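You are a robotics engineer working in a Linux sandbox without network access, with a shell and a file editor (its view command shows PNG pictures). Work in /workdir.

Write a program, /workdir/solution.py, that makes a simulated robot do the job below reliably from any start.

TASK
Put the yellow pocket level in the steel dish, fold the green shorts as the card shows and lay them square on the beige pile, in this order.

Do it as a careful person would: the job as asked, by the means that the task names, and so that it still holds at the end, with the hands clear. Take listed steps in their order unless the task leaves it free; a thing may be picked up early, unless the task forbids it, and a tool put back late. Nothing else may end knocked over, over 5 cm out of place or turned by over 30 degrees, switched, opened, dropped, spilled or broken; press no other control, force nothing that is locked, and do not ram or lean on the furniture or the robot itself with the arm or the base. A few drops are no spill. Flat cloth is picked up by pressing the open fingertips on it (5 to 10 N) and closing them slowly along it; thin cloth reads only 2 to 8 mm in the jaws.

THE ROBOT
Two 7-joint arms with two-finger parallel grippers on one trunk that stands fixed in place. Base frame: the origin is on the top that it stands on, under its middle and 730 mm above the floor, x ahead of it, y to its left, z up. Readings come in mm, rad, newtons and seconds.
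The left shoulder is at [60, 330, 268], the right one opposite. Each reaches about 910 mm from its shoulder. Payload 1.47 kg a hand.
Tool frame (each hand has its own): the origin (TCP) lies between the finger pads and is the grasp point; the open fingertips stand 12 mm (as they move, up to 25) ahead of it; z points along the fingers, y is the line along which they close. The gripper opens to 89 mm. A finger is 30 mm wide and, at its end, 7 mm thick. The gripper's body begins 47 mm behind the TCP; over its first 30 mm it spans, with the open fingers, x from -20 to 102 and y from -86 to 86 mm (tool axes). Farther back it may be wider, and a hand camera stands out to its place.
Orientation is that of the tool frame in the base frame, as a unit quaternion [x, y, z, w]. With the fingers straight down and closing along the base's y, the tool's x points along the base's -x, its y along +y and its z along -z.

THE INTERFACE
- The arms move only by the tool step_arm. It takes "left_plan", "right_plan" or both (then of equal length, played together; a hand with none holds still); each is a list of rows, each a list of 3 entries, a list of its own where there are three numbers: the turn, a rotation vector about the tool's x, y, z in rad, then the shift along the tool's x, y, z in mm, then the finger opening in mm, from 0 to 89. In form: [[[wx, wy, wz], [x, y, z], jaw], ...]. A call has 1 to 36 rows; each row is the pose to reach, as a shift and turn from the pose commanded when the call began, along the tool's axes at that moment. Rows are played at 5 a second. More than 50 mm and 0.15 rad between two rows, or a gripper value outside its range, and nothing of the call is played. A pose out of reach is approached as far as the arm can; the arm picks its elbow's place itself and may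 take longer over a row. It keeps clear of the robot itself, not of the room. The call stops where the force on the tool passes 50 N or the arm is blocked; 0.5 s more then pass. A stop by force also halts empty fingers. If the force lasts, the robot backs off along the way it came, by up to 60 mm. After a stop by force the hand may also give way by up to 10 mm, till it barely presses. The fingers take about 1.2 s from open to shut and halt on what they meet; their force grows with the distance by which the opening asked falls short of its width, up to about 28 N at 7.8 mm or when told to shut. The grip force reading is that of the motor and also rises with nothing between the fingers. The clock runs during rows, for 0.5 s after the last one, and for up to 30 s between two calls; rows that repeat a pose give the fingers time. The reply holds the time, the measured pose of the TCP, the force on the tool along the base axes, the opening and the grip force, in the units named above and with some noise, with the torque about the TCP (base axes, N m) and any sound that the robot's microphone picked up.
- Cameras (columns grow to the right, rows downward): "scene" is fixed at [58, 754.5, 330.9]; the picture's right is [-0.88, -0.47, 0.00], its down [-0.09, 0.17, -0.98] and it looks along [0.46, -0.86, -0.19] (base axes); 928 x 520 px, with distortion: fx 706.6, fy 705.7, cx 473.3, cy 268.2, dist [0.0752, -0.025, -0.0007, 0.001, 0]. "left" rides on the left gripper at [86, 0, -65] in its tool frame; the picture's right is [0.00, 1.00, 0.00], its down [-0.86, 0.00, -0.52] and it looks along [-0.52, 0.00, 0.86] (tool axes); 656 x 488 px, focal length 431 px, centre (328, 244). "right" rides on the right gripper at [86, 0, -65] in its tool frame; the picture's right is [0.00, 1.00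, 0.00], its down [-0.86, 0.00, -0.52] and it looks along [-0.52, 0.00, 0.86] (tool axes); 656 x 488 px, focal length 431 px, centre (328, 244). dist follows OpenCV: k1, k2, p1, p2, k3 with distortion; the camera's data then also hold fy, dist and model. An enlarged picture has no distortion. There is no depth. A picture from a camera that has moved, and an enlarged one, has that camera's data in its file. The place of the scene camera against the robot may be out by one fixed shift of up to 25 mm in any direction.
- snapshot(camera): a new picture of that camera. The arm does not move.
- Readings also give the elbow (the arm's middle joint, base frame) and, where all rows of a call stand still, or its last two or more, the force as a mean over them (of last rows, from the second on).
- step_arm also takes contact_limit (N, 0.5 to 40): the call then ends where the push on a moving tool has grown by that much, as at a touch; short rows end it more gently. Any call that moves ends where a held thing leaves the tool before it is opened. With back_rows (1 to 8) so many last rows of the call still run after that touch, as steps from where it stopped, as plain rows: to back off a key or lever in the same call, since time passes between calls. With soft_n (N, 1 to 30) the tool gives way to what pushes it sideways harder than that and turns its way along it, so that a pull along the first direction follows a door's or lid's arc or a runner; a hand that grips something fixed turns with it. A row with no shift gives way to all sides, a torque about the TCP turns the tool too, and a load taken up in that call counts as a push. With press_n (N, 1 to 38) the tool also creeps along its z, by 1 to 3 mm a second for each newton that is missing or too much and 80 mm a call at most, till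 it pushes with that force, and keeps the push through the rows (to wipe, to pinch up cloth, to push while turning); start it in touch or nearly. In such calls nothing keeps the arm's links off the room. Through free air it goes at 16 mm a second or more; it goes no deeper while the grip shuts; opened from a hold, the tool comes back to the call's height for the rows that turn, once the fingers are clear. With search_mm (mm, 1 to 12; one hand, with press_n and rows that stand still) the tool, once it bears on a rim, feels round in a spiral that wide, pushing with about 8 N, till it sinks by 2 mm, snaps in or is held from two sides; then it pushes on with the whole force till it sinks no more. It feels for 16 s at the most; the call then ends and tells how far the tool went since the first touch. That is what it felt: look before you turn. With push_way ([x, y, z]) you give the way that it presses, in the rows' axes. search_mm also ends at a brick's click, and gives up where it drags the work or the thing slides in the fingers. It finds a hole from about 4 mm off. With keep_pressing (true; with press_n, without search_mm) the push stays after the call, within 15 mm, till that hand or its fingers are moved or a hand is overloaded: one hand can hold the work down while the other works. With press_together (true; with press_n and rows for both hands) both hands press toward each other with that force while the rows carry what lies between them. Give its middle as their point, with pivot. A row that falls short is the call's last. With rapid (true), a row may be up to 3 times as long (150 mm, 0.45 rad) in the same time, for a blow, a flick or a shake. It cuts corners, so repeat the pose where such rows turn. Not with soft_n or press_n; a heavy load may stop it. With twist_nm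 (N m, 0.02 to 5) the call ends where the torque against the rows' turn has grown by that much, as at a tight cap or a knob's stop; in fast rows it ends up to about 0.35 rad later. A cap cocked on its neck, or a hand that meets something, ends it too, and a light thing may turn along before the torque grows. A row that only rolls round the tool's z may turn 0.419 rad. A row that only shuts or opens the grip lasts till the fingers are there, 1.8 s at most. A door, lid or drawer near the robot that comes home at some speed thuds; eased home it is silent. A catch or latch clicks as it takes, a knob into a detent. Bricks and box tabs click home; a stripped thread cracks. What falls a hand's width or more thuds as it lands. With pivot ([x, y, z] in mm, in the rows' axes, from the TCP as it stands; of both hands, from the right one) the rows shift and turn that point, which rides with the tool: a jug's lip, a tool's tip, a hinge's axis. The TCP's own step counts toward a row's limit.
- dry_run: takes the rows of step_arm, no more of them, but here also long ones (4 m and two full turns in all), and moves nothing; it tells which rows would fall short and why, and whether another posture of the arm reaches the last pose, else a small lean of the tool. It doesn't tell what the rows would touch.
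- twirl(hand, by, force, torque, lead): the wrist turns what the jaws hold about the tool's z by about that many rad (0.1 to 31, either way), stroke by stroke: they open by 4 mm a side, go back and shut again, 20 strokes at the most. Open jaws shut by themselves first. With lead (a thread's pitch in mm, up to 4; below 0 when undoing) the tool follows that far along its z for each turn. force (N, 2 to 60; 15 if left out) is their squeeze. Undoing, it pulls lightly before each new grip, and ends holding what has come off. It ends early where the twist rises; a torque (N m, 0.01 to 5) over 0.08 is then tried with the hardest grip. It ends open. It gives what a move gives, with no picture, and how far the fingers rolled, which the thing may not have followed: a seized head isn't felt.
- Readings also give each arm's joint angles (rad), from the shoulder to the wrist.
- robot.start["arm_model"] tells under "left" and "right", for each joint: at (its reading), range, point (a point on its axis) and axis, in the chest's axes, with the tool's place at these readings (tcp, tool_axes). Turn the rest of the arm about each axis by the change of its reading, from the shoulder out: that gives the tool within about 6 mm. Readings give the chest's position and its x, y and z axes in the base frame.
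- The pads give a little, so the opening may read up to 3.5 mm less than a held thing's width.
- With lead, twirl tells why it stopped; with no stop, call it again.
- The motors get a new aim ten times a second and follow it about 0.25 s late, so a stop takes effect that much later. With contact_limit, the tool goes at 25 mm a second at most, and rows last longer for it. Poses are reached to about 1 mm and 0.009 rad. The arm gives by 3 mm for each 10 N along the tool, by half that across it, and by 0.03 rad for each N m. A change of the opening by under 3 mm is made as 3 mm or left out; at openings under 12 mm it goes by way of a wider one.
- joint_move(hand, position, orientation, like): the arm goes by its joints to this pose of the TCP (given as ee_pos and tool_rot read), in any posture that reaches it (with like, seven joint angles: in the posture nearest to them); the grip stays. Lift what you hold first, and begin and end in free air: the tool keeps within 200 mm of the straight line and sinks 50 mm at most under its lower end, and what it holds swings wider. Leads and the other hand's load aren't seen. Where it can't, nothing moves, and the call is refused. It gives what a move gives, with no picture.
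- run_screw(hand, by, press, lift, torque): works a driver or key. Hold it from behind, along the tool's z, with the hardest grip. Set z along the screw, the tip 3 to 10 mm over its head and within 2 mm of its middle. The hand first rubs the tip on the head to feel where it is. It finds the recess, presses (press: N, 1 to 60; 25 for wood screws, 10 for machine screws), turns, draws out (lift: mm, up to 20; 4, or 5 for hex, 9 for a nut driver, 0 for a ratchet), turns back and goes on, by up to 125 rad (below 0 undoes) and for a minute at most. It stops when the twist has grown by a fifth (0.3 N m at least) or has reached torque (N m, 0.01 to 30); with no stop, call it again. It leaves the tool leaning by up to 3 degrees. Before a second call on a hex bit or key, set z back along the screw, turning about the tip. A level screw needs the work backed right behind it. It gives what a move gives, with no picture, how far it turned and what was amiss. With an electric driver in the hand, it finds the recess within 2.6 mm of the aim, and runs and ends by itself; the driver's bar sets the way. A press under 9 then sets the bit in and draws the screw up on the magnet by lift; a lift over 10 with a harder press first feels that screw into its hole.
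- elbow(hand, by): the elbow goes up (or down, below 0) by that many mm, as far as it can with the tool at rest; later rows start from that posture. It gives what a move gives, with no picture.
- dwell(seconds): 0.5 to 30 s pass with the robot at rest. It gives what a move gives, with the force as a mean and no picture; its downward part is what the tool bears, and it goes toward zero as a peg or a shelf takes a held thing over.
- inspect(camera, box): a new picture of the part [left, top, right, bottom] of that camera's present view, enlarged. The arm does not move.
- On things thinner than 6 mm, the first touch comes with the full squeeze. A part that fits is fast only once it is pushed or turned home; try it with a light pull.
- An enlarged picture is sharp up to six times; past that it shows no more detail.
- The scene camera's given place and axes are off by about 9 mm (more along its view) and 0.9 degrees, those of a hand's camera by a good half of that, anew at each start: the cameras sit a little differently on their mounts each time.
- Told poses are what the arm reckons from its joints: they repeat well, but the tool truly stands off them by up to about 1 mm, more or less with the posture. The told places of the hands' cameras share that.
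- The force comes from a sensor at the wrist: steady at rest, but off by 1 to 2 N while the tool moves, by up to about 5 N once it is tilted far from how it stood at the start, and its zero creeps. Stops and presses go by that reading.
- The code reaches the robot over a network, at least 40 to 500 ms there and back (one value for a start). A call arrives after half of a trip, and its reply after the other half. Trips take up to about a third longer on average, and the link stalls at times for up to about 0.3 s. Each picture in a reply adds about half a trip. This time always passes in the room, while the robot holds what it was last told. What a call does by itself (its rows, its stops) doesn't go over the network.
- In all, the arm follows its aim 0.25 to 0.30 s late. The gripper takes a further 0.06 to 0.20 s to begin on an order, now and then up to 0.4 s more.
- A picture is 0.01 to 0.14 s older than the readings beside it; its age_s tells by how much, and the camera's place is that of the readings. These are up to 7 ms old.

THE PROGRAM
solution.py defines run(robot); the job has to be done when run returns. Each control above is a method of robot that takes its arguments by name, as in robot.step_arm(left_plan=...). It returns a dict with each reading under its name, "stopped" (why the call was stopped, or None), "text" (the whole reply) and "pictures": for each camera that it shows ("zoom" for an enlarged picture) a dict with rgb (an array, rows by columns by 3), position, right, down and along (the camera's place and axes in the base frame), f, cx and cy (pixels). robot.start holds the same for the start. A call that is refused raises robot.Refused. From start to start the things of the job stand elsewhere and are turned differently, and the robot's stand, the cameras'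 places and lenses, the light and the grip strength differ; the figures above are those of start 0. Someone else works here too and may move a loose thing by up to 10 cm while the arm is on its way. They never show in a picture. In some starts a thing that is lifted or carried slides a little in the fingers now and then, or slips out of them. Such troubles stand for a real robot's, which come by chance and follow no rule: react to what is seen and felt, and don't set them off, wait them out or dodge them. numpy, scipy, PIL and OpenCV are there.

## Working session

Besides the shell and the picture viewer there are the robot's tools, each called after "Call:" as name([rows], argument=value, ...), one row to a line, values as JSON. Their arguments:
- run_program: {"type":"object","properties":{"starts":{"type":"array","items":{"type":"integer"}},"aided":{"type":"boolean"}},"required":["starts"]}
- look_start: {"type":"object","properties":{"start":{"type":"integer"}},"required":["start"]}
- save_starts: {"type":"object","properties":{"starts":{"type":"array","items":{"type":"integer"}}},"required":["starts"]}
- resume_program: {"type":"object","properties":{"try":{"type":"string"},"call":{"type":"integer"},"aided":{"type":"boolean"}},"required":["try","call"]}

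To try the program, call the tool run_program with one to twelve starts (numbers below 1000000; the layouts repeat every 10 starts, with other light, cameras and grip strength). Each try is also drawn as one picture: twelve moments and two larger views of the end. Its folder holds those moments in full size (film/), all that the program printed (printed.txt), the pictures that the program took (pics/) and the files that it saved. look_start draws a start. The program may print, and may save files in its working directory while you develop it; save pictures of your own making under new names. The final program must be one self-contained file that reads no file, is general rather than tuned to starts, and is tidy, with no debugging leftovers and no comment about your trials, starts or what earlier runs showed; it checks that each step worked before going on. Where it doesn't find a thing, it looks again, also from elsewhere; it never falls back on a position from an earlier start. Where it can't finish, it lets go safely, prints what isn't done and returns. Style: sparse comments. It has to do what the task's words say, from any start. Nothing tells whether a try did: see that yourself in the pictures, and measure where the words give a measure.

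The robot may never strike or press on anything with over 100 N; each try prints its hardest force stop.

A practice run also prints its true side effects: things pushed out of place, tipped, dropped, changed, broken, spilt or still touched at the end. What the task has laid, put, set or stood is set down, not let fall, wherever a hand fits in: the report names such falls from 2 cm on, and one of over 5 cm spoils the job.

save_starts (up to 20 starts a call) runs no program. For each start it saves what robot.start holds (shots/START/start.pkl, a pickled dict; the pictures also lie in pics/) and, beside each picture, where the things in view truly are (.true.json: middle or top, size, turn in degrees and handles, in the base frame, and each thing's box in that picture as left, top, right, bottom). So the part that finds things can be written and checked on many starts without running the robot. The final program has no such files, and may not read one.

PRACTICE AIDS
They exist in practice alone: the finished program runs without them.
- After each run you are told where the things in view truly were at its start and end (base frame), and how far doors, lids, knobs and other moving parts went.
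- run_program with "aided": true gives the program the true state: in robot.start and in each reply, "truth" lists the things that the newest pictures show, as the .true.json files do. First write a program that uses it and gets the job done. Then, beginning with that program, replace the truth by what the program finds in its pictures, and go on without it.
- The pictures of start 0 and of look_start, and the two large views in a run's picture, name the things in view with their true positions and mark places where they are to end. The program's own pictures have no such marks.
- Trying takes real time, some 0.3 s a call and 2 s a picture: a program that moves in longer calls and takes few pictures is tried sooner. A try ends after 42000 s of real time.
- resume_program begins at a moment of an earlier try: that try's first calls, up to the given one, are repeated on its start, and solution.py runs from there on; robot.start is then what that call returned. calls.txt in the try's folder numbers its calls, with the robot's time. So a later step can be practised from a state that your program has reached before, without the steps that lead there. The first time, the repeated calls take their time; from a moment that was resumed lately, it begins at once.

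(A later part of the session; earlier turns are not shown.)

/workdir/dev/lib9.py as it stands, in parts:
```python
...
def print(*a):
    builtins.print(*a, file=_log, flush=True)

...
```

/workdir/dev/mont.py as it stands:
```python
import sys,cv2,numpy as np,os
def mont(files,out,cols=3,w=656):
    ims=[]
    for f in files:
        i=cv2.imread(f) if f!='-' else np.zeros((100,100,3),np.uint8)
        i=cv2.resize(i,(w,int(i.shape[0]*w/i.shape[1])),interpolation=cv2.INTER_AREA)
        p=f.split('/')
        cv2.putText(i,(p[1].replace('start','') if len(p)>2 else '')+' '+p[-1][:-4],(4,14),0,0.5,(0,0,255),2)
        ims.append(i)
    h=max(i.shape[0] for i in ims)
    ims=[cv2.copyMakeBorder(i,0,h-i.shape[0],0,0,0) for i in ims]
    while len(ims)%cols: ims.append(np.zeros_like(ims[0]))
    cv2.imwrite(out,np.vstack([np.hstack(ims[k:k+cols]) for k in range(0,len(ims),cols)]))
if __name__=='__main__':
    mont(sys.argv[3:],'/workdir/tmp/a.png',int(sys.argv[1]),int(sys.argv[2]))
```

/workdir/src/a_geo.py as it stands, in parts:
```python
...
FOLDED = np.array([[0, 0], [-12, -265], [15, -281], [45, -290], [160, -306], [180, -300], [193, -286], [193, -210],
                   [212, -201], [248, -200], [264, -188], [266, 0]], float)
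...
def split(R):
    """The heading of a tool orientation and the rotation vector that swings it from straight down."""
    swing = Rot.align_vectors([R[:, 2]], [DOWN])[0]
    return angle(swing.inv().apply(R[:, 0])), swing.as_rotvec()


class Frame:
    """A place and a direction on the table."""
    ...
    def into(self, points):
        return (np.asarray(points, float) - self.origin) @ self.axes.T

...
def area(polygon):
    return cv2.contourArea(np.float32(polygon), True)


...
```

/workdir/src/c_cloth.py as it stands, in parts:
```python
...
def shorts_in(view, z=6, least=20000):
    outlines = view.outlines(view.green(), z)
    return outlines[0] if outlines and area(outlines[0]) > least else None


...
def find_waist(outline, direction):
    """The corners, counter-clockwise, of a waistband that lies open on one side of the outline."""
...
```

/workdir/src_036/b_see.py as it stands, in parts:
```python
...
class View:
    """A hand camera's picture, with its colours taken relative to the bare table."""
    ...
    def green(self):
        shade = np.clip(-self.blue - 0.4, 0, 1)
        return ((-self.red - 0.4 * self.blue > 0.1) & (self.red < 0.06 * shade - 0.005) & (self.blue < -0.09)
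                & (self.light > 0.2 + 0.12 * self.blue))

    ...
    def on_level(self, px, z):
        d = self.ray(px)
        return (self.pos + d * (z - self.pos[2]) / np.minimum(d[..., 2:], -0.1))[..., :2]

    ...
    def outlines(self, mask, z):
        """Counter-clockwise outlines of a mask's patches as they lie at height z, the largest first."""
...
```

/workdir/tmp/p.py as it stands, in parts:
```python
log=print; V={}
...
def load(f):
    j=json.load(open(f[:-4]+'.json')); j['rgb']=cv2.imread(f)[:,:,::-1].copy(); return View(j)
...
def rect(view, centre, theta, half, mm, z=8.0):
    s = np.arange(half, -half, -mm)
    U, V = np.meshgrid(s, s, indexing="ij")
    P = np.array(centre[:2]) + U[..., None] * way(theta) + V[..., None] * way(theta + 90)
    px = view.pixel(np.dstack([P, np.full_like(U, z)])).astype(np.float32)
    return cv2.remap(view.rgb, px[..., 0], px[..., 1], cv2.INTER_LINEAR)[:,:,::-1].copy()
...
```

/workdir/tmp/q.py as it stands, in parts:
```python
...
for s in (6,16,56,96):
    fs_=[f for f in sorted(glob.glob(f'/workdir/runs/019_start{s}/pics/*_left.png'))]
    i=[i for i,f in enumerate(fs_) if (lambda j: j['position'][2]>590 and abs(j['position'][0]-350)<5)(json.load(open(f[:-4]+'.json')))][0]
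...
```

```bash
cd /workdir; grep -v "^      T\|   q \|touch" runs/039_start188/log.txt | cut -c1-200 | sed -n '12,200p'; ls runs/039_start188/k*
```

```text
   dish score 0.152
level (405,-314,0.3) dish (402,-310,0.0) [-30.5 -35.5]
== k01A t=75.9 real=206 area 56962
   corner left [495.  -58.2] -> [496.6 -57.4] 110
   pinched t=94.7 real=558 | l [470, -61, 30] g5.9 F[-1.8, 2.0, 8.3]
   q
   place [245.  15.] 8 cost 3.0
   carried t=104.5 real=853 | l [196, 342, 295] g4.9 F[-0.4, -0.4, -1.3]
== k02T t=107.8 real=960 area 75415
   corner right [265.2 -79.7] -> [267.9 -84.6] 121
   pinched t=122.4 real=1354 | l [196, 341, 295] g4.9 F[-0.2, -0.2, -1.3] | r [267, -54, 28] g7.6 F[-2.0, 1.4, 8.5]
   place [515.   0.] 16 cost 2.7
   carried t=126.8 real=1493 | l [162, 148, 515] g4.9 F[0.1, -1.0, -1.6] | r [295, -311, 518] g4.1 F[-0.2, 1.4, -1.6]
   carried t=129.2 real=1567 | l [83, 110, 500] g4.9 F[0.2, -1.0, -1.2] | r [207, -322, 500] g4.1 F[0.1, 0.9, -1.1]
   carried t=133.6 real=1704 | l [450, 233, 77] g4.9 F[-0.2, 0.6, 0.9] | r [582, -236, 75] g4.1 F[-0.3, 0.0, -0.2]
== k03B t=140.8 real=1989 area 84958
   q
   place [260. -75.] 0 cost 1.0
   carried t=154.6 real=2533 | r [260, -406, 301] g4.1 F[0.5, 0.1, -0.9]
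== k04T t=157.9 real=2643 area 78263
   corner left [252.5 132.4] -> [255.5 134.4] 100
   pinched t=171.2 real=3093 | l [274, 108, 31] g6.8 F[0.7, -1.8, 7.7] | r [260, -406, 301] g4.1 F[0.4, 0.2, -1.1]
   place [515.   0.] 16 cost 3.0
   carried t=175.4 real=3248 | l [166, 146, 516] g4.9 F[0.1, -0.6, -1.4] | r [298, -311, 520] g4.1 F[0.3, 0.2, -1.1]
   carried t=177.7 real=3321 | l [82, 110, 500] g4.9 F[0.0, 0.0, -1.5] | r [206, -323, 500] g4.1 F[0.0, 0.2, -1.1]
   carried t=182.1 real=3492 | l [447, 238, 77] g5.1 F[-0.7, 0.4, 5.3] | r [581, -236, 74] g4.1 F[0.2, 0.0, -0.1]
== k05B t=189.3 real=3834 area 107005
   corner right [ 381.9 -199.1] -> [ 375.8 -202.6] 166
   pinched t=203.9 real=4498 | l [446, 238, 77] g5.1 F[-1.2, 0.4, 5.3] | r [393, -179, 28] g5.1 F[1.6, -0.5, 7.6]
   place [  95. -240.] 16 cost 5.0
   carried t=208.9 real=4706 | l [288, 32, 537] g4.9 F[-0.1, -0.5, -1.2] | r [403, -367, 536] g4.3 F[-0.1, 0.3, -1.5]
   carried t=210.2 real=4754 | l [282, 50, 541] g4.9 F[0.1, -0.9, -1.0] | r [408, -388, 539] g4.3 F[-0.3, 1.0, -1.3]
   carried t=211.6 real=4803 | l [279, 62, 541] g4.9 F[0.2, -1.3, -1.2] | r [411, -399, 540] g4.3 F[-0.6, 1.0, -1.2]
   carried t=214.4 real=4897 | l [461, 116, 490] g4.9 F[0.2, -1.6, -1.1] | r [594, -348, 488] g4.3 F[-0.3, 1.3, -1.6]
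   carried t=218.8 real=5040 | l [120, -44, 91] g4.9 F[-0.5, 0.3, 0.0] | r [217, -388, 91] g4.3 F[0.3, 0.0, 0.4]
== k06H t=230.2 real=5168 area 66527
   corner right [ 356.3 -418.9] -> [ 357.5 -409.5] 123
   pinched t=244.5 real=5387 | r [330, -414, 27] g5.1 F[-0.8, 0.6, 6.3]
   q
   place [260. -75.] 0 cost 1.0
   carried t=258.5 real=5758 | r [258, -405, 297] g4.9 F[0.3, 0.6, -1.0]
== k07T t=261.8 real=5852 area 91162
   corner left [195.6  84.2] -> [196.9  85.4] 90
   pinched t=275.0 real=6192 | l [202, 53, 27] g5.1 F[-0.7, -0.9, 8.5] | r [258, -405, 297] g4.9 F[0.2, 0.7, -1.0]
   place [515.   0.] 16 cost 3.0
   carried t=279.2 real=6322 | l [164, 150, 517] g4.1 F[-0.1, -0.9, -1.7] | r [295, -313, 518] g4.9 F[0.2, 0.1, -1.3]
   carried t=281.5 real=6413 | l [83, 111, 500] g4.1 F[-0.1, -0.1, -1.0] | r [207, -322, 499] g4.9 F[0.3, 0.3, -1.2]
   carried t=285.9 real=6566 | l [450, 232, 76] g4.1 F[-0.5, 0.1, 0.4] | r [582, -230, 76] g4.9 F[0.2, 0.1, -0.2]
== k08B t=294.1 real=6845 area 110252
== k09H t=304.5 real=6941 area 114491
TROUBLE the corner is no longer there
== k10A t=319.9 real=6984 area 114487
TROUBLE the corner is no longer there
== k11A t=335.0 real=7036 area 114530
TROUBLE the corner is no longer there
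== k12A t=350.3 real=7090 area 114599
TROUBLE the corner is no longer there
== k13A t=365.9 real=7137 area 114551
TROUBLE the corner is no longer there
END the shorts are not folded neatly on the pile
runs/039_start188/k01A.png
runs/039_start188/k02T.png
runs/039_start188/k03B.png
runs/039_start188/k04T.png
runs/039_start188/k05B.png
runs/039_start188/k06H.png
runs/039_start188/k07T.png
runs/039_start188/k08B.png
runs/039_start188/k09H.png
runs/039_start188/k10A.png
runs/039_start188/k11A.png
runs/039_start188/k12A.png
runs/039_start188/k13A.png
```

```bash
cd /workdir; ls runs/039_start188/pics | grep png | tail -8; python3 dev/mont.py 5 380 runs/039_start188/k0*.png $(ls runs/039_start188/pics/*.png | tail -3)
```

```text
183_left.png
189_left.png
193_left.png
198_left.png
203_left.png
208_left.png
213_left.png
218_left.png
```

View /workdir/tmp/a.png

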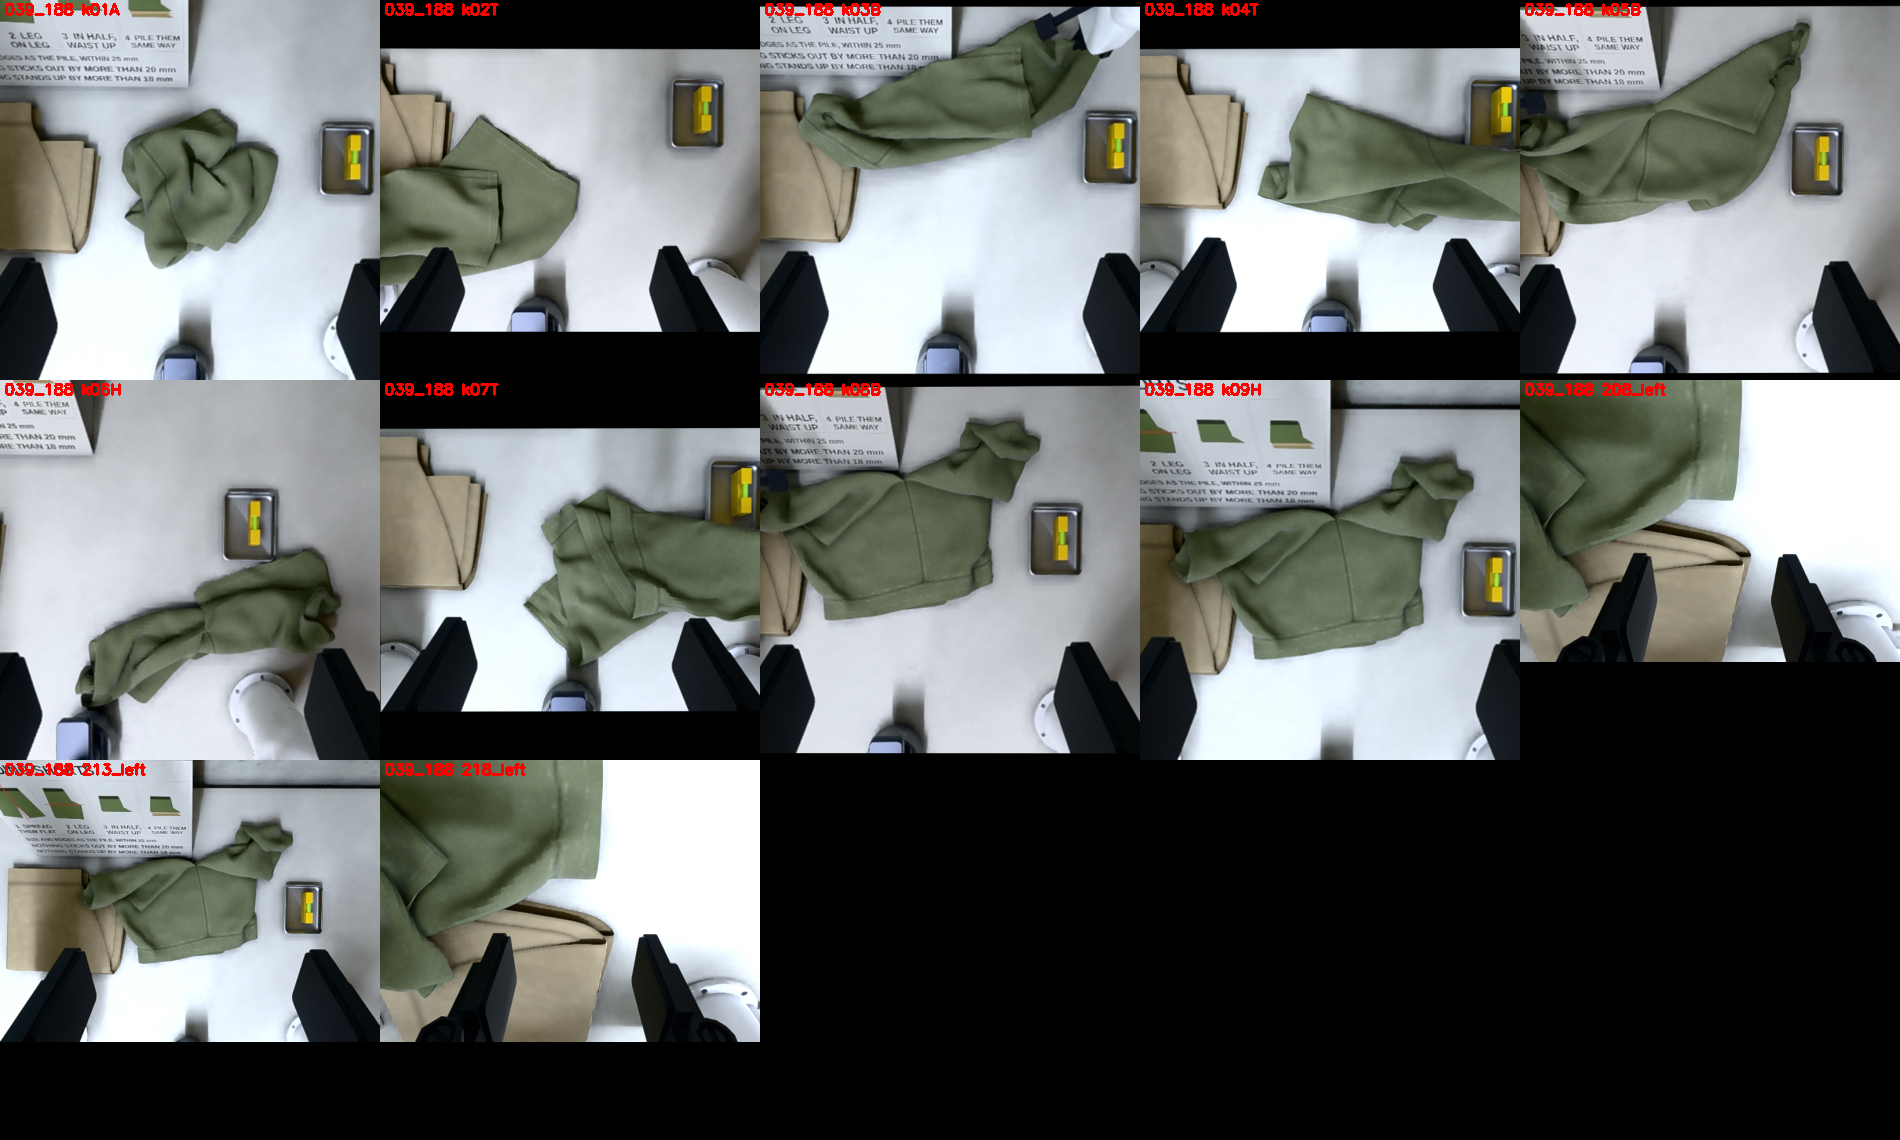

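```bash
cd /workdir; cat src/b_see.py | sed -n 1,130p; cat tmp/p.py
```

```text
# Pictures

class View:
    """A hand camera's picture, with its colours taken relative to the bare table."""

    def __init__(self, picture, shift=(0, 0)):
        self.rgb = np.asarray(picture["rgb"])
        self.R = np.array([picture["right"], picture["down"], picture["along"]], float)
        self.pos = picture["position"] + np.asarray(shift) @ self.R[:2]
        self.f = float(picture["f"])
        self.c = np.array([picture["cx"], picture["cy"]], float) - 0.5
        im = cv2.GaussianBlur(self.rgb.astype(np.float32), (0, 0), 1.0) + 6
        red, blue, light = np.log(im[..., 0] / im[..., 1]), np.log(im[..., 2] / im[..., 1]), im.mean(-1)
        plain = (np.abs(red) < 0.25) & (np.abs(blue) < 0.25) & (light < 250)
        if plain.sum() < 500:
            plain[:] = True
        plain &= light >= np.percentile(light[plain], 60)
        self.red, self.blue = red - np.median(red[plain]), blue - np.median(blue[plain])
        self.light = light / np.median(light[plain])

    def green(self):
        shade = np.clip(-self.blue - 0.4, 0, 1)
        return ((-self.red - 0.4 * self.blue > 0.1) & (self.red < 0.06 * shade - 0.005) & (self.blue < -0.09)
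                & (self.light > 0.2 + 0.12 * self.blue))

    def beige(self):
        return (self.red > 0.03) & (self.blue < -0.1) & (self.blue > -0.75) & (self.light > 0.25)

    def yellow(self):
        return (self.blue < -0.75) & (self.light > 0.3) & ((self.red > 0.03) | (self.light > 0.45))

    def pixel(self, points):
        q = (np.asarray(points, float) - self.pos) @ self.R.T
        return q[..., :2] / np.maximum(q[..., 2:], 1e-3) * self.f + self.c

    def shows(self, points, z, margin=4):
        px = self.pixel(np.c_[points, np.full(len(points), z)])
        return (px > margin).all(1) & (px < np.array(self.rgb.shape[1::-1]) - 1 - margin).all(1)

    def ray(self, px):
        d = (np.asarray(px, float) - self.c) / self.f
        return np.concatenate([d, np.ones_like(d[..., :1])], -1) @ self.R

    def on_level(self, px, z):
        d = self.ray(px)
        return (self.pos + d * (z - self.pos[2]) / np.minimum(d[..., 2:], -0.1))[..., :2]

    def from_above(self, image, grid, z):
        px = self.pixel(np.dstack([grid, np.full(grid.shape[:2], z)])).astype(np.float32)
        return cv2.remap(image.astype(np.float32), px[..., 0], px[..., 1], cv2.INTER_LINEAR, borderMode=cv2.BORDER_REPLICATE)

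    def outlines(self, mask, z):
        """Counter-clockwise outlines of a mask's patches as they lie at height z, the largest first."""
        mask = cv2.morphologyEx(mask.astype(np.uint8), cv2.MORPH_OPEN, np.ones((3, 3)))
        mask = cv2.morphologyEx(mask, cv2.MORPH_CLOSE, np.ones((5, 5)))
        found = []
        for contour in cv2.findContours(mask, cv2.RETR_EXTERNAL, cv2.CHAIN_APPROX_NONE)[0]:
            if cv2.contourArea(contour) > 60:
                outline = resampled(self.on_level(contour[:, 0], z))
                found.append(outline if area(outline) > 0 else outline[::-1])
        return sorted(found, key=area, reverse=True)


def grid_about(centre, half, step):
    s = np.arange(-half, half + step / 2, step)
    return np.asarray(centre[:2]) + np.dstack(np.meshgrid(s, s))


def find_level(view):
    strong = view.yellow()
    if strong.sum() < 60:
        return None
    lit = view.light > 0.55 * np.percentile(view.light[strong], 90)
    glossy = (view.red > 0.05) & (view.blue < -0.3)
    for mask in ((strong | glossy) & lit, strong & lit):
        labels = cv2.connectedComponents(cv2.morphologyEx(mask.astype(np.uint8), cv2.MORPH_CLOSE, np.ones((7, 7))))[1]
        seeded = np.flatnonzero(np.bincount(labels[strong & lit & (view.red < 0.22)]) > 40)
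        for outline in view.outlines(np.isin(labels, seeded[seeded > 0]), LEVEL[2] * 0.6):
            centre, size, yaw = cv2.minAreaRect(np.float32(outline))
            if 62 < max(size) < 118 and 11 < min(size) < 52 and centre[0] > -50 and view.shows(outline, LEVEL[2] * 0.6).all():
                return Frame(centre, yaw if size[0] > size[1] else yaw + 90)
    return None


def find_dish(view, centre, half):
    """The rectangle of the dish's size whose four sides stand out most from a plain surround."""
    step = 2.0
    grid = grid_about(centre, half + 100, step)
    grey = cv2.GaussianBlur(view.from_above(np.log(view.light), grid, DISH[2]), (0, 0), 0.8)
    slope = np.dstack([cv2.Sobel(grey, cv2.CV_32F, 1, 0), cv2.Sobel(grey, cv2.CV_32F, 0, 1)]) / 8
    slope *= view.shows(grid.reshape(-1, 2), DISH[2]).reshape(grey.shape + (1,))
    tinted = view.from_above(view.green() | view.beige(), grid, DISH[2])
    around = grid_about((0, 0), 100, step)

    def mean_over(image, where):
        return cv2.matchTemplate(np.float32(image), np.float32(where / where.sum()), cv2.TM_CCORR)

    best = 0.0, None
    for yaw in range(0, 180, 5):
        frame = Frame((0, 0), yaw)
        local, off = frame.into(around), frame.beyond(around, DISH)
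        sides = []
        for k in (0, 1):
            across = np.minimum(np.abs(slope @ frame.axes[k]), 0.2)
            for sign in (1, -1):
                side = (np.abs(sign * local[..., k] - DISH[k] / 2 + 1) < 4) & (np.abs(local[..., 1 - k]) < DISH[1 - k] / 2 - 12)
                sides.append(mean_over(across, side))
        score = np.prod(np.maximum(sides, 1e-4), axis=0) ** 0.25
        score -= mean_over(np.minimum(norm(slope), 0.2), (off > 14) & (off < 26)) + 0.1 * mean_over(tinted, off < 0)
        r, c = np.unravel_index(np.argmax(score), score.shape)
        if score[r, c] > best[0]:
            best = score[r, c], Frame(grid[r + len(around) // 2, c + len(around) // 2], yaw)
    log("   dish score %.3f" % best[0])  #dev
    return best[1] if best[0] > 0.07 and norm(best[1].origin) > 110 else None


def find_pile(view):
    for outline in view.outlines(view.beige(), PILE_TOP)[:3]:
        if not 45000 < area(outline) < 90000:
            continue
        guesses = [Frame(middle(outline) - Frame((0, 0), yaw).out(middle(FOLDED)), yaw) for yaw in range(0, 360, 45)]
        frame, miss = min((fitted(FOLDED, outline, guess) for guess in guesses), key=lambda fit: fit[1])
        log("   pile miss %.1f" % miss)  #dev
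        if miss < 9:
            return Frame(frame.origin, wrap(frame.yaw))
    return None


def find_card(views):
log=print; V={}
import sys,json,glob,time
exec(open('/workdir/src/a_geo.py').read()); exec(open('/workdir/src/b_see.py').read()); exec(open('/workdir/src/c_cloth.py').read())
np.set_printoptions(precision=1,suppress=True,linewidth=200)
def load(f):
    j=json.load(open(f[:-4]+'.json')); j['rgb']=cv2.imread(f)[:,:,::-1].copy(); return View(j)
def survey(k):
    return [load(f) for f in sorted(glob.glob(f'/workdir/runs/010_start{20+k}/pics/0*t.png')) if '000_' not in f]
def truth(k):
    T={}
    for t in json.load(open(f'/workdir/runs/010_start{20+k}/truth.json')):
        for e in t or []:
            if 'centre' in e or e['name'] not in T: T.setdefault(e['name'],e); T[e['name']]=e if 'centre' in e else T[e['name']]
    return T
def rect(view, centre, theta, half, mm, z=8.0):
    s = np.arange(half, -half, -mm)
    U, V = np.meshgrid(s, s, indexing="ij")
    P = np.array(centre[:2]) + U[..., None] * way(theta) + V[..., None] * way(theta + 90)
    px = view.pixel(np.dstack([P, np.full_like(U, z)])).astype(np.float32)
    return cv2.remap(view.rgb, px[..., 0], px[..., 1], cv2.INTER_LINEAR)[:,:,::-1].copy()
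def fs(f): return 'None' if f is None else '(%.0f,%.0f,%.1f)'%(*f.origin,f.yaw)
```

```bash
cd /workdir; cat > tmp/t3.py <<'E'
exec(open('/workdir/tmp/p.py').read())
for n in ('208','213'):
    f=f'/workdir/runs/039_start188/pics/{n}_left.png'; v=load(f)
    im=v.rgb[:,:,::-1].copy(); g=v.green(); im[g]=(im[g]*0.5+[0,0,127]).astype(np.uint8)
    cv2.imwrite(f'/workdir/tmp/m{n}.png',im)
    print(v.pos, [(round(area(o))) for o in v.outlines(g,5)][:4])
    for y,x in ((50,200),(100,300),(150,350),(250,100),(100,500),(400,250),(480,600)): print((x,y),v.rgb[y,x],'%.2f %.2f %.2f'%(v.red[y,x],v.blue[y,x],v.light[y,x]))
    o=shorts_in(v,5,2000)
    if n=='213': print(find_waist(o,180))
    else: print(v.on_level(np.array([[372,172]]),5))
E
python3 tmp/t3.py; python3 dev/mont.py 2 656 tmp/m208.png tmp/m213.png
```

```text
[286.1  20.3 234.4] [29801]
(200, 50) [78 89 64] -0.09 -0.20 0.50
(300, 100) [81 92 69] -0.07 -0.15 0.52
(350, 150) [136 150 127] -0.06 -0.05 0.87
(100, 250) [69 80 55] -0.09 -0.23 0.45
(500, 100) [255 255 255] 0.04 0.11 1.58
(250, 400) [162 154 134] 0.09 -0.03 0.94
(600, 480) [0 1 4] -0.12 0.37 0.05
[[250.8 108.1]]
[420.2 -12.8 680.1] [114885, 6036, 2548, 2272]
(200, 50) [208 217 227] 0.00 0.00 1.06
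(300, 100) [200 209 218] 0.00 0.00 1.02
(350, 150) [174 183 190] -0.00 0.00 0.89
(100, 250) [88 78 50] 0.16 -0.44 0.37
(500, 100) [173 183 188] -0.00 -0.01 0.88
(250, 400) [251 253 254] 0.04 -0.04 1.23
(600, 480) [15 20 25] -0.21 0.14 0.12
(Corner(point=array([254.4, 124.4]), ahead=array([ 0.1, -1. ]), behind=array([1. , 0.2])), Corner(point=array([ 321.4, -192. ]), ahead=array([1., 0.]), behind=array([-0.4,  0.9])))
```

View /workdir/tmp/a.png

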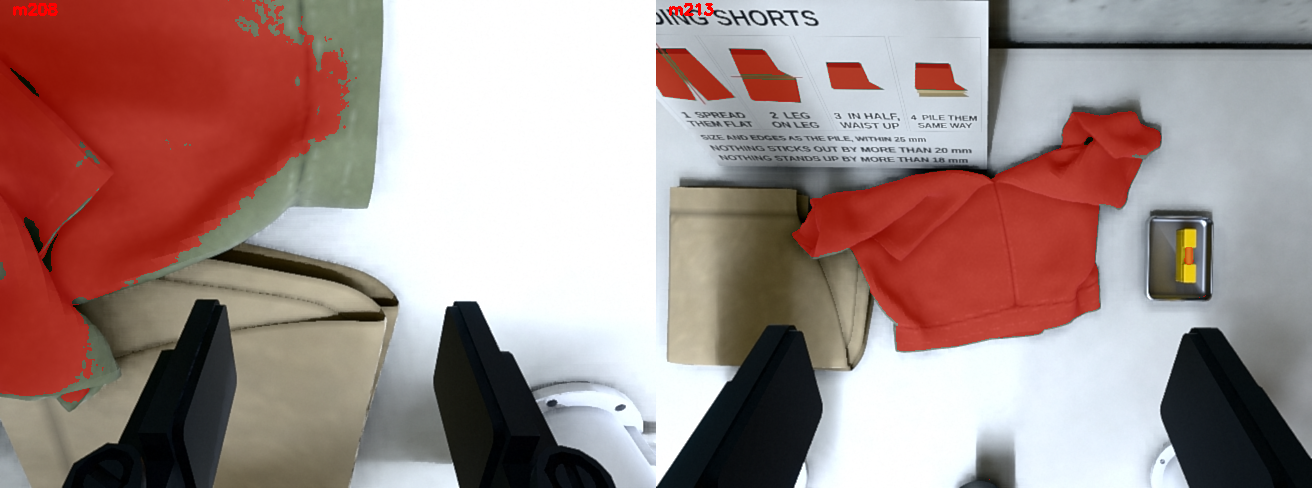

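```bash
cd /workdir; cat > tmp/t4.py <<'E'
exec(open('/workdir/tmp/p.py').read())
import sys
for s in (180,183,186,188,189,196):
  for hand in ('left','right'):
    out=[]
    for f in sorted(glob.glob(f'/workdir/runs/039_start{s}/pics/*_{hand}.png')):
        rgb=cv2.imread(f)[:,:,::-1]; j=json.load(open(f[:-4]+'.json'))
        im = cv2.GaussianBlur(rgb.astype(np.float32), (0, 0), 1.0) + 6
        red, blue, light = np.log(im[..., 0] / im[..., 1]), np.log(im[..., 2] / im[..., 1]), im.mean(-1)
        plain = (np.abs(red) < 0.25) & (np.abs(blue) < 0.25) & (light < 250)
        plain &= light >= np.percentile(light[plain], 60)
        out.append('%3.0f:%+.0f,%+.0f,%.0f,s%.0f'%(j['position'][2],100*np.median(red[plain]),100*np.median(blue[plain]),np.median(light[plain]),100*(light>250).mean()))
    print(s,hand,' '.join(out))
E
python3 tmp/t4.py
```

```text
180 left 358:-7,+6,176,s0 660:-7,+5,197,s5 660:-8,+6,170,s0 580:-7,+6,223,s0 580:-7,+6,207,s0 480:-7,+6,204,s0 235:-7,+6,211,s0 235:-7,+6,181,s0 275:-7,+6,245,s3 588:-7,+6,189,s0 554:-7,+6,213,s0 555:-7,+6,203,s0 678:-7,+6,203,s0 554:-7,+6,192,s0 614:-8,+5,160,s0 479:-7,+6,184,s0 234:-7,+6,218,s0
180 right 415:+0,+3,167,s0 644:-0,+4,205,s0 580:-0,+3,183,s0 566:-0,+4,189,s0 470:+0,+2,150,s0 448:-0,+3,183,s0 196:-0,+3,169,s0 469:+0,+2,164,s0 680:-0,+4,208,s0 234:-0,+3,162,s0 616:-0,+4,204,s0 234:+0,+3,185,s0 677:-0,+4,190,s0 234:-0,+2,162,s0 680:-0,+3,189,s0 619:-0,+3,188,s0 480:-0,+3,192,s0 235:-0,+4,199,s0 615:-0,+4,198,s0 235:-0,+3,165,s0 677:-0,+4,204,s0
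183 left 324:-11,+7,182,s0 660:-11,+8,181,s0 660:-11,+8,203,s0 580:-11,+8,211,s0 580:-11,+8,194,s0 680:-11,+8,194,s0 480:-11,+8,183,s0 234:-11,+9,192,s0 680:-11,+8,185,s0 235:-11,+7,177,s0 680:-11,+7,175,s0 275:-11,+8,219,s0 592:-11,+8,216,s0 620:-11,+8,186,s0 560:-11,+8,193,s0 680:-11,+8,187,s0 560:-11,+8,197,s0 680:-11,+8,189,s0 559:-11,+8,193,s0 681:-11,+8,199,s0 680:-11,+8,189,s0 481:-11,+8,184,s0 235:-11,+9,199,s0
183 right 372:-7,+4,182,s0 644:-7,+5,198,s0 580:-7,+5,192,s0 579:-7,+5,205,s0 463:-7,+5,210,s0 195:-7,+5,226,s0 461:-7,+5,201,s0 236:-7,+4,190,s0 620:-7,+4,209,s0 235:-7,+5,216,s0 234:-7,+4,182,s0 235:-7,+4,186,s0 620:-7,+5,214,s0
186 left 390:-4,+0,161,s0 657:-4,+1,191,s0 657:-4,+1,192,s0 577:-4,+1,190,s0 577:-4,+1,187,s0 678:-4,+1,207,s0 478:-4,+1,188,s0 233:-4,+2,200,s0 677:-4,+1,181,s0 233:-4,+1,195,s0 677:-4,+1,185,s0 273:-4,+2,217,s0 590:-4,+2,180,s0 617:-4,+1,170,s0 558:-4,+2,187,s0 558:-4,+2,183,s0 677:-4,+2,175,s0 557:-4,+2,188,s0 617:-4,+1,181,s0 477:-4,+1,172,s0 233:-4,+1,204,s0
186 right 414:-1,-3,207,s0 644:-1,-2,223,s5 580:-1,-2,211,s3 580:-1,-2,214,s1 458:-1,-2,233,s6 195:-1,-2,223,s2 458:-1,-2,225,s3 194:-1,-2,221,s1 457:-1,-2,231,s5 236:-1,-3,214,s3 620:-1,-2,217,s5 235:-1,-2,231,s16 236:-1,-2,209,s0 479:-1,-2,217,s4 235:-1,-2,221,s6 619:-1,-2,222,s13
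188 left 365:-4,+4,215,s0 660:-4,+4,218,s13 660:-5,+4,218,s13 580:-4,+4,227,s27 580:-4,+4,211,s7 679:-4,+4,218,s13 235:-4,+4,201,s0 620:-5,+5,225,s13 480:-4,+4,216,s18 234:-5,+4,200,s24 480:-5,+4,217,s8 236:-5,+4,222,s29 680:-4,+4,208,s7 235:+4,-13,171,s31 680:-4,+4,211,s13 236:-4,-11,166,s28 680:-4,+4,211,s13 235:-2,-13,166,s29 680:-4,+4,211,s11 234:-4,-11,165,s29 680:-4,+4,211,s11 236:+0,-12,166,s29
188 right 403:-2,+2,177,s0 644:-2,+3,208,s0 580:-2,+3,194,s0 579:-2,+3,184,s0 469:-2,+2,185,s0 469:-2,+3,198,s0 186:-2,+3,221,s0 470:-2,+2,166,s0 480:-2,+3,223,s2 234:-2,+3,208,s0 619:-2,+3,223,s1 235:-2,+3,218,s0 680:-2,+3,219,s0 235:-2,+2,159,s0 619:-2,+3,207,s0
189 left 418:-0,-2,171,s0 660:-0,-2,183,s0 660:-1,-2,187,s12 580:-1,-1,190,s0 580:-0,-2,186,s0 680:-1,-2,181,s0 480:-0,-2,195,s0 235:-1,-1,195,s0 680:-0,-2,179,s2 480:-0,-2,194,s0 236:-1,-1,217,s0 620:-1,-1,204,s0 680:-0,-2,173,s0 236:-1,-0,209,s0 680:-1,-1,189,s0 275:-1,-0,235,s2 592:-1,-1,194,s1 620:-0,-2,183,s0 560:-1,-1,192,s0 560:-1,-1,189,s0 680:-1,-2,186,s11
189 right 336:-3,+1,175,s0 644:-3,+2,214,s1 580:-3,+2,194,s1 579:-3,+2,208,s0 456:-3,+3,225,s2 184:-3,+2,215,s1 455:-3,+2,229,s6 235:-3,+1,182,s0 619:-3,+2,196,s4 234:-3,+2,232,s8 235:-3,+1,187,s0 619:-3,+2,201,s4 480:-3,+2,210,s7 235:-3,+3,221,s7 235:-3,+2,198,s0
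196 left 384:-4,+0,195,s0 660:-4,+1,211,s1 660:-4,+1,215,s0 580:-4,+1,225,s2 580:-4,+1,213,s2 680:-4,+1,217,s1 480:-4,+1,200,s0 234:-4,+2,232,s0 680:-4,+0,204,s8 236:-4,+1,215,s0 680:-4,+1,217,s0 275:-4,+2,233,s5 592:-4,+1,227,s9 620:-4,+1,209,s0 560:-4,+1,221,s24 560:-4,+2,231,s4 679:-4,+1,220,s15 559:-4,+1,224,s11 620:-4,+1,224,s12 480:-4,+1,193,s0 235:-4,+0,179,s2
196 right 340:-4,-0,189,s0 644:-4,+1,201,s0 580:-4,+1,201,s0 579:-4,+0,186,s0 455:-4,+1,220,s2 193:-4,+1,195,s0 458:-4,+1,193,s0 235:-4,-0,188,s0 619:-4,+0,214,s3 235:-4,+2,200,s0 234:-4,-0,181,s0 479:-4,+0,197,s2 235:-4,+1,212,s0 619:-4,+0,225,s7
```

```bash
cd /workdir; cat > tmp/fm.py <<'E'
exec(open('/workdir/tmp/p.py').read())
import re,os
log=lambda *a:None
run=sys.argv[1]; tiles=[]
for d in sorted(glob.glob(f'/workdir/runs/{run}_start*')):
    L=open(d+'/log.txt').read()
    tr=re.findall(r'^track \S+ \S+ \((\S+?),(\S+?),(\S+?)\)',L,re.M)
    if not tr: continue
    pile=Frame([float(tr[0][0]),float(tr[0][1])],float(tr[0][2]))
    sh=re.search(r'calibrate left \[(.*?)\]',L); sh=np.array(sh.group(1).split(),float) if sh else np.zeros(2)
    fs_=[f for f in sorted(glob.glob(d+'/pics/*_left.png')) if abs(json.load(open(f[:-4]+'.json'))['position'][2]-558)<7]
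    nF=len(re.findall(r'== k..F',L.split('TROUBLE the shorts don')[0].split('PASSED')[0]))
    if not fs_: continue
    f=fs_[min(nF,len(fs_))-1]; j=json.load(open(f[:-4]+'.json')); j['rgb']=cv2.imread(f)[:,:,::-1].copy(); v=View(j,sh)
    o=shorts_in(v,44)
    if o is None: continue
    l=pile.into(o)
    def line(sel,k):
        p=l[sel]; s,c=np.polyfit(p[:,k],p[:,1-k],1); return np.degrees(np.arctan(s)),np.polyval([s,c],p[:,k].mean())
    le=line((l[:,1]>-45)&(l[:,0]>50)&(l[:,0]<210),0); wa=line((l[:,0]>225)&(l[:,1]<-40)&(l[:,1]>-150),1); fo=line((l[:,0]<25)&(l[:,1]<-50)&(l[:,1]>-230),1)
    c,sz,a=cv2.minAreaRect(np.float32(l)); 
    print(d[-3:],'left edge %+.1f° y%+.0f | waist %+.1f° x%.0f | fold %+.1f° x%.0f'%(*le,-wa[0],wa[1],-fo[0],fo[1]),'| box',l.min(0),l.max(0),'minrect',np.sort(sz),'%.1f'%((a+45)%90-45))
    im=rect(v,pile.out([130,-150]),pile.yaw,215,1.0,44)
    for P,col in ((FOLDED,(255,80,0)),(np.array([[-11,-309],[267,-309],[267,8],[-11,8]]),(0,0,255))):
        cv2.polylines(im,[(215-(P-[130,-150])[:,::-1]).round().astype(np.int32)],True,col,1)
    cv2.putText(im,d[-3:],(5,20),0,0.7,(0,0,255),2); tiles.append(im)
while len(tiles)%4: tiles.append(tiles[0]*0)
cv2.imwrite('/workdir/tmp/a.png',np.vstack([np.hstack(tiles[i:i+4]) for i in range(0,len(tiles),4)]))
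E
python3 tmp/fm.py 039
```

```text
180 left edge +1.7° y+6 | waist +2.1° x258 | fold +0.8° x-11 | box [ -12.9 -302.5] [270.4   8.4] minrect [282.2 309.3] 1.4
181 left edge -9.1° y-13 | waist -5.4° x262 | fold -6.1° x-5 | box [ -20.4 -322.2] [267.8   3.4] minrect [268.6 306.1] -8.5
182 left edge -2.8° y-9 | waist -6.6° x265 | fold -4.8° x-7 | box [ -13.8 -287.4] [271.1  -3.6] minrect [270.3 285.2] -5.0
183 left edge +17.7° y+34 | waist -13.2° x282 | fold -7.2° x-1 | box [ -10.8 -277.8] [298.3  61.5] minrect [281.5 362.4] -8.8
184 left edge -5.0° y-13 | waist -1.8° x263 | fold -7.8° x-2 | box [ -18.5 -328.3] [265.    5.8] minrect [269.3 322.1] -6.7
185 left edge -9.6° y-20 | waist -8.1° x264 | fold -7.2° x-9 | box [ -22.5 -318.2] [272.   2.] minrect [269.9 301.3] -9.3
186 left edge -0.6° y-8 | waist +0.9° x270 | fold -4.6° x8 | box [   0.1 -326.8] [271.9  -4.4] minrect [270.  321.1] -0.7
187 left edge -1.2° y-5 | waist -2.6° x258 | fold -1.0° x-6 | box [ -10.1 -286.6] [263.8   3.6] minrect [271.  287.5] -1.8
189 left edge -4.2° y-10 | waist -6.7° x253 | fold -6.4° x-17 | box [ -26.5 -308.8] [259.7   3.1] minrect [267.  305.7] -6.2
194 left edge -14.7° y-23 | waist -2.8° x244 | fold -12.8° x-28 | box [ -50.8 -324.3] [254.8   3.2] minrect [264.2 310.4] -12.9
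196 left edge +1.7° y-5 | waist +0.8° x267 | fold +4.2° x8 | box [  -1.4 -285. ] [269.2   3.9] minrect [267.5 283.1] 2.0
```

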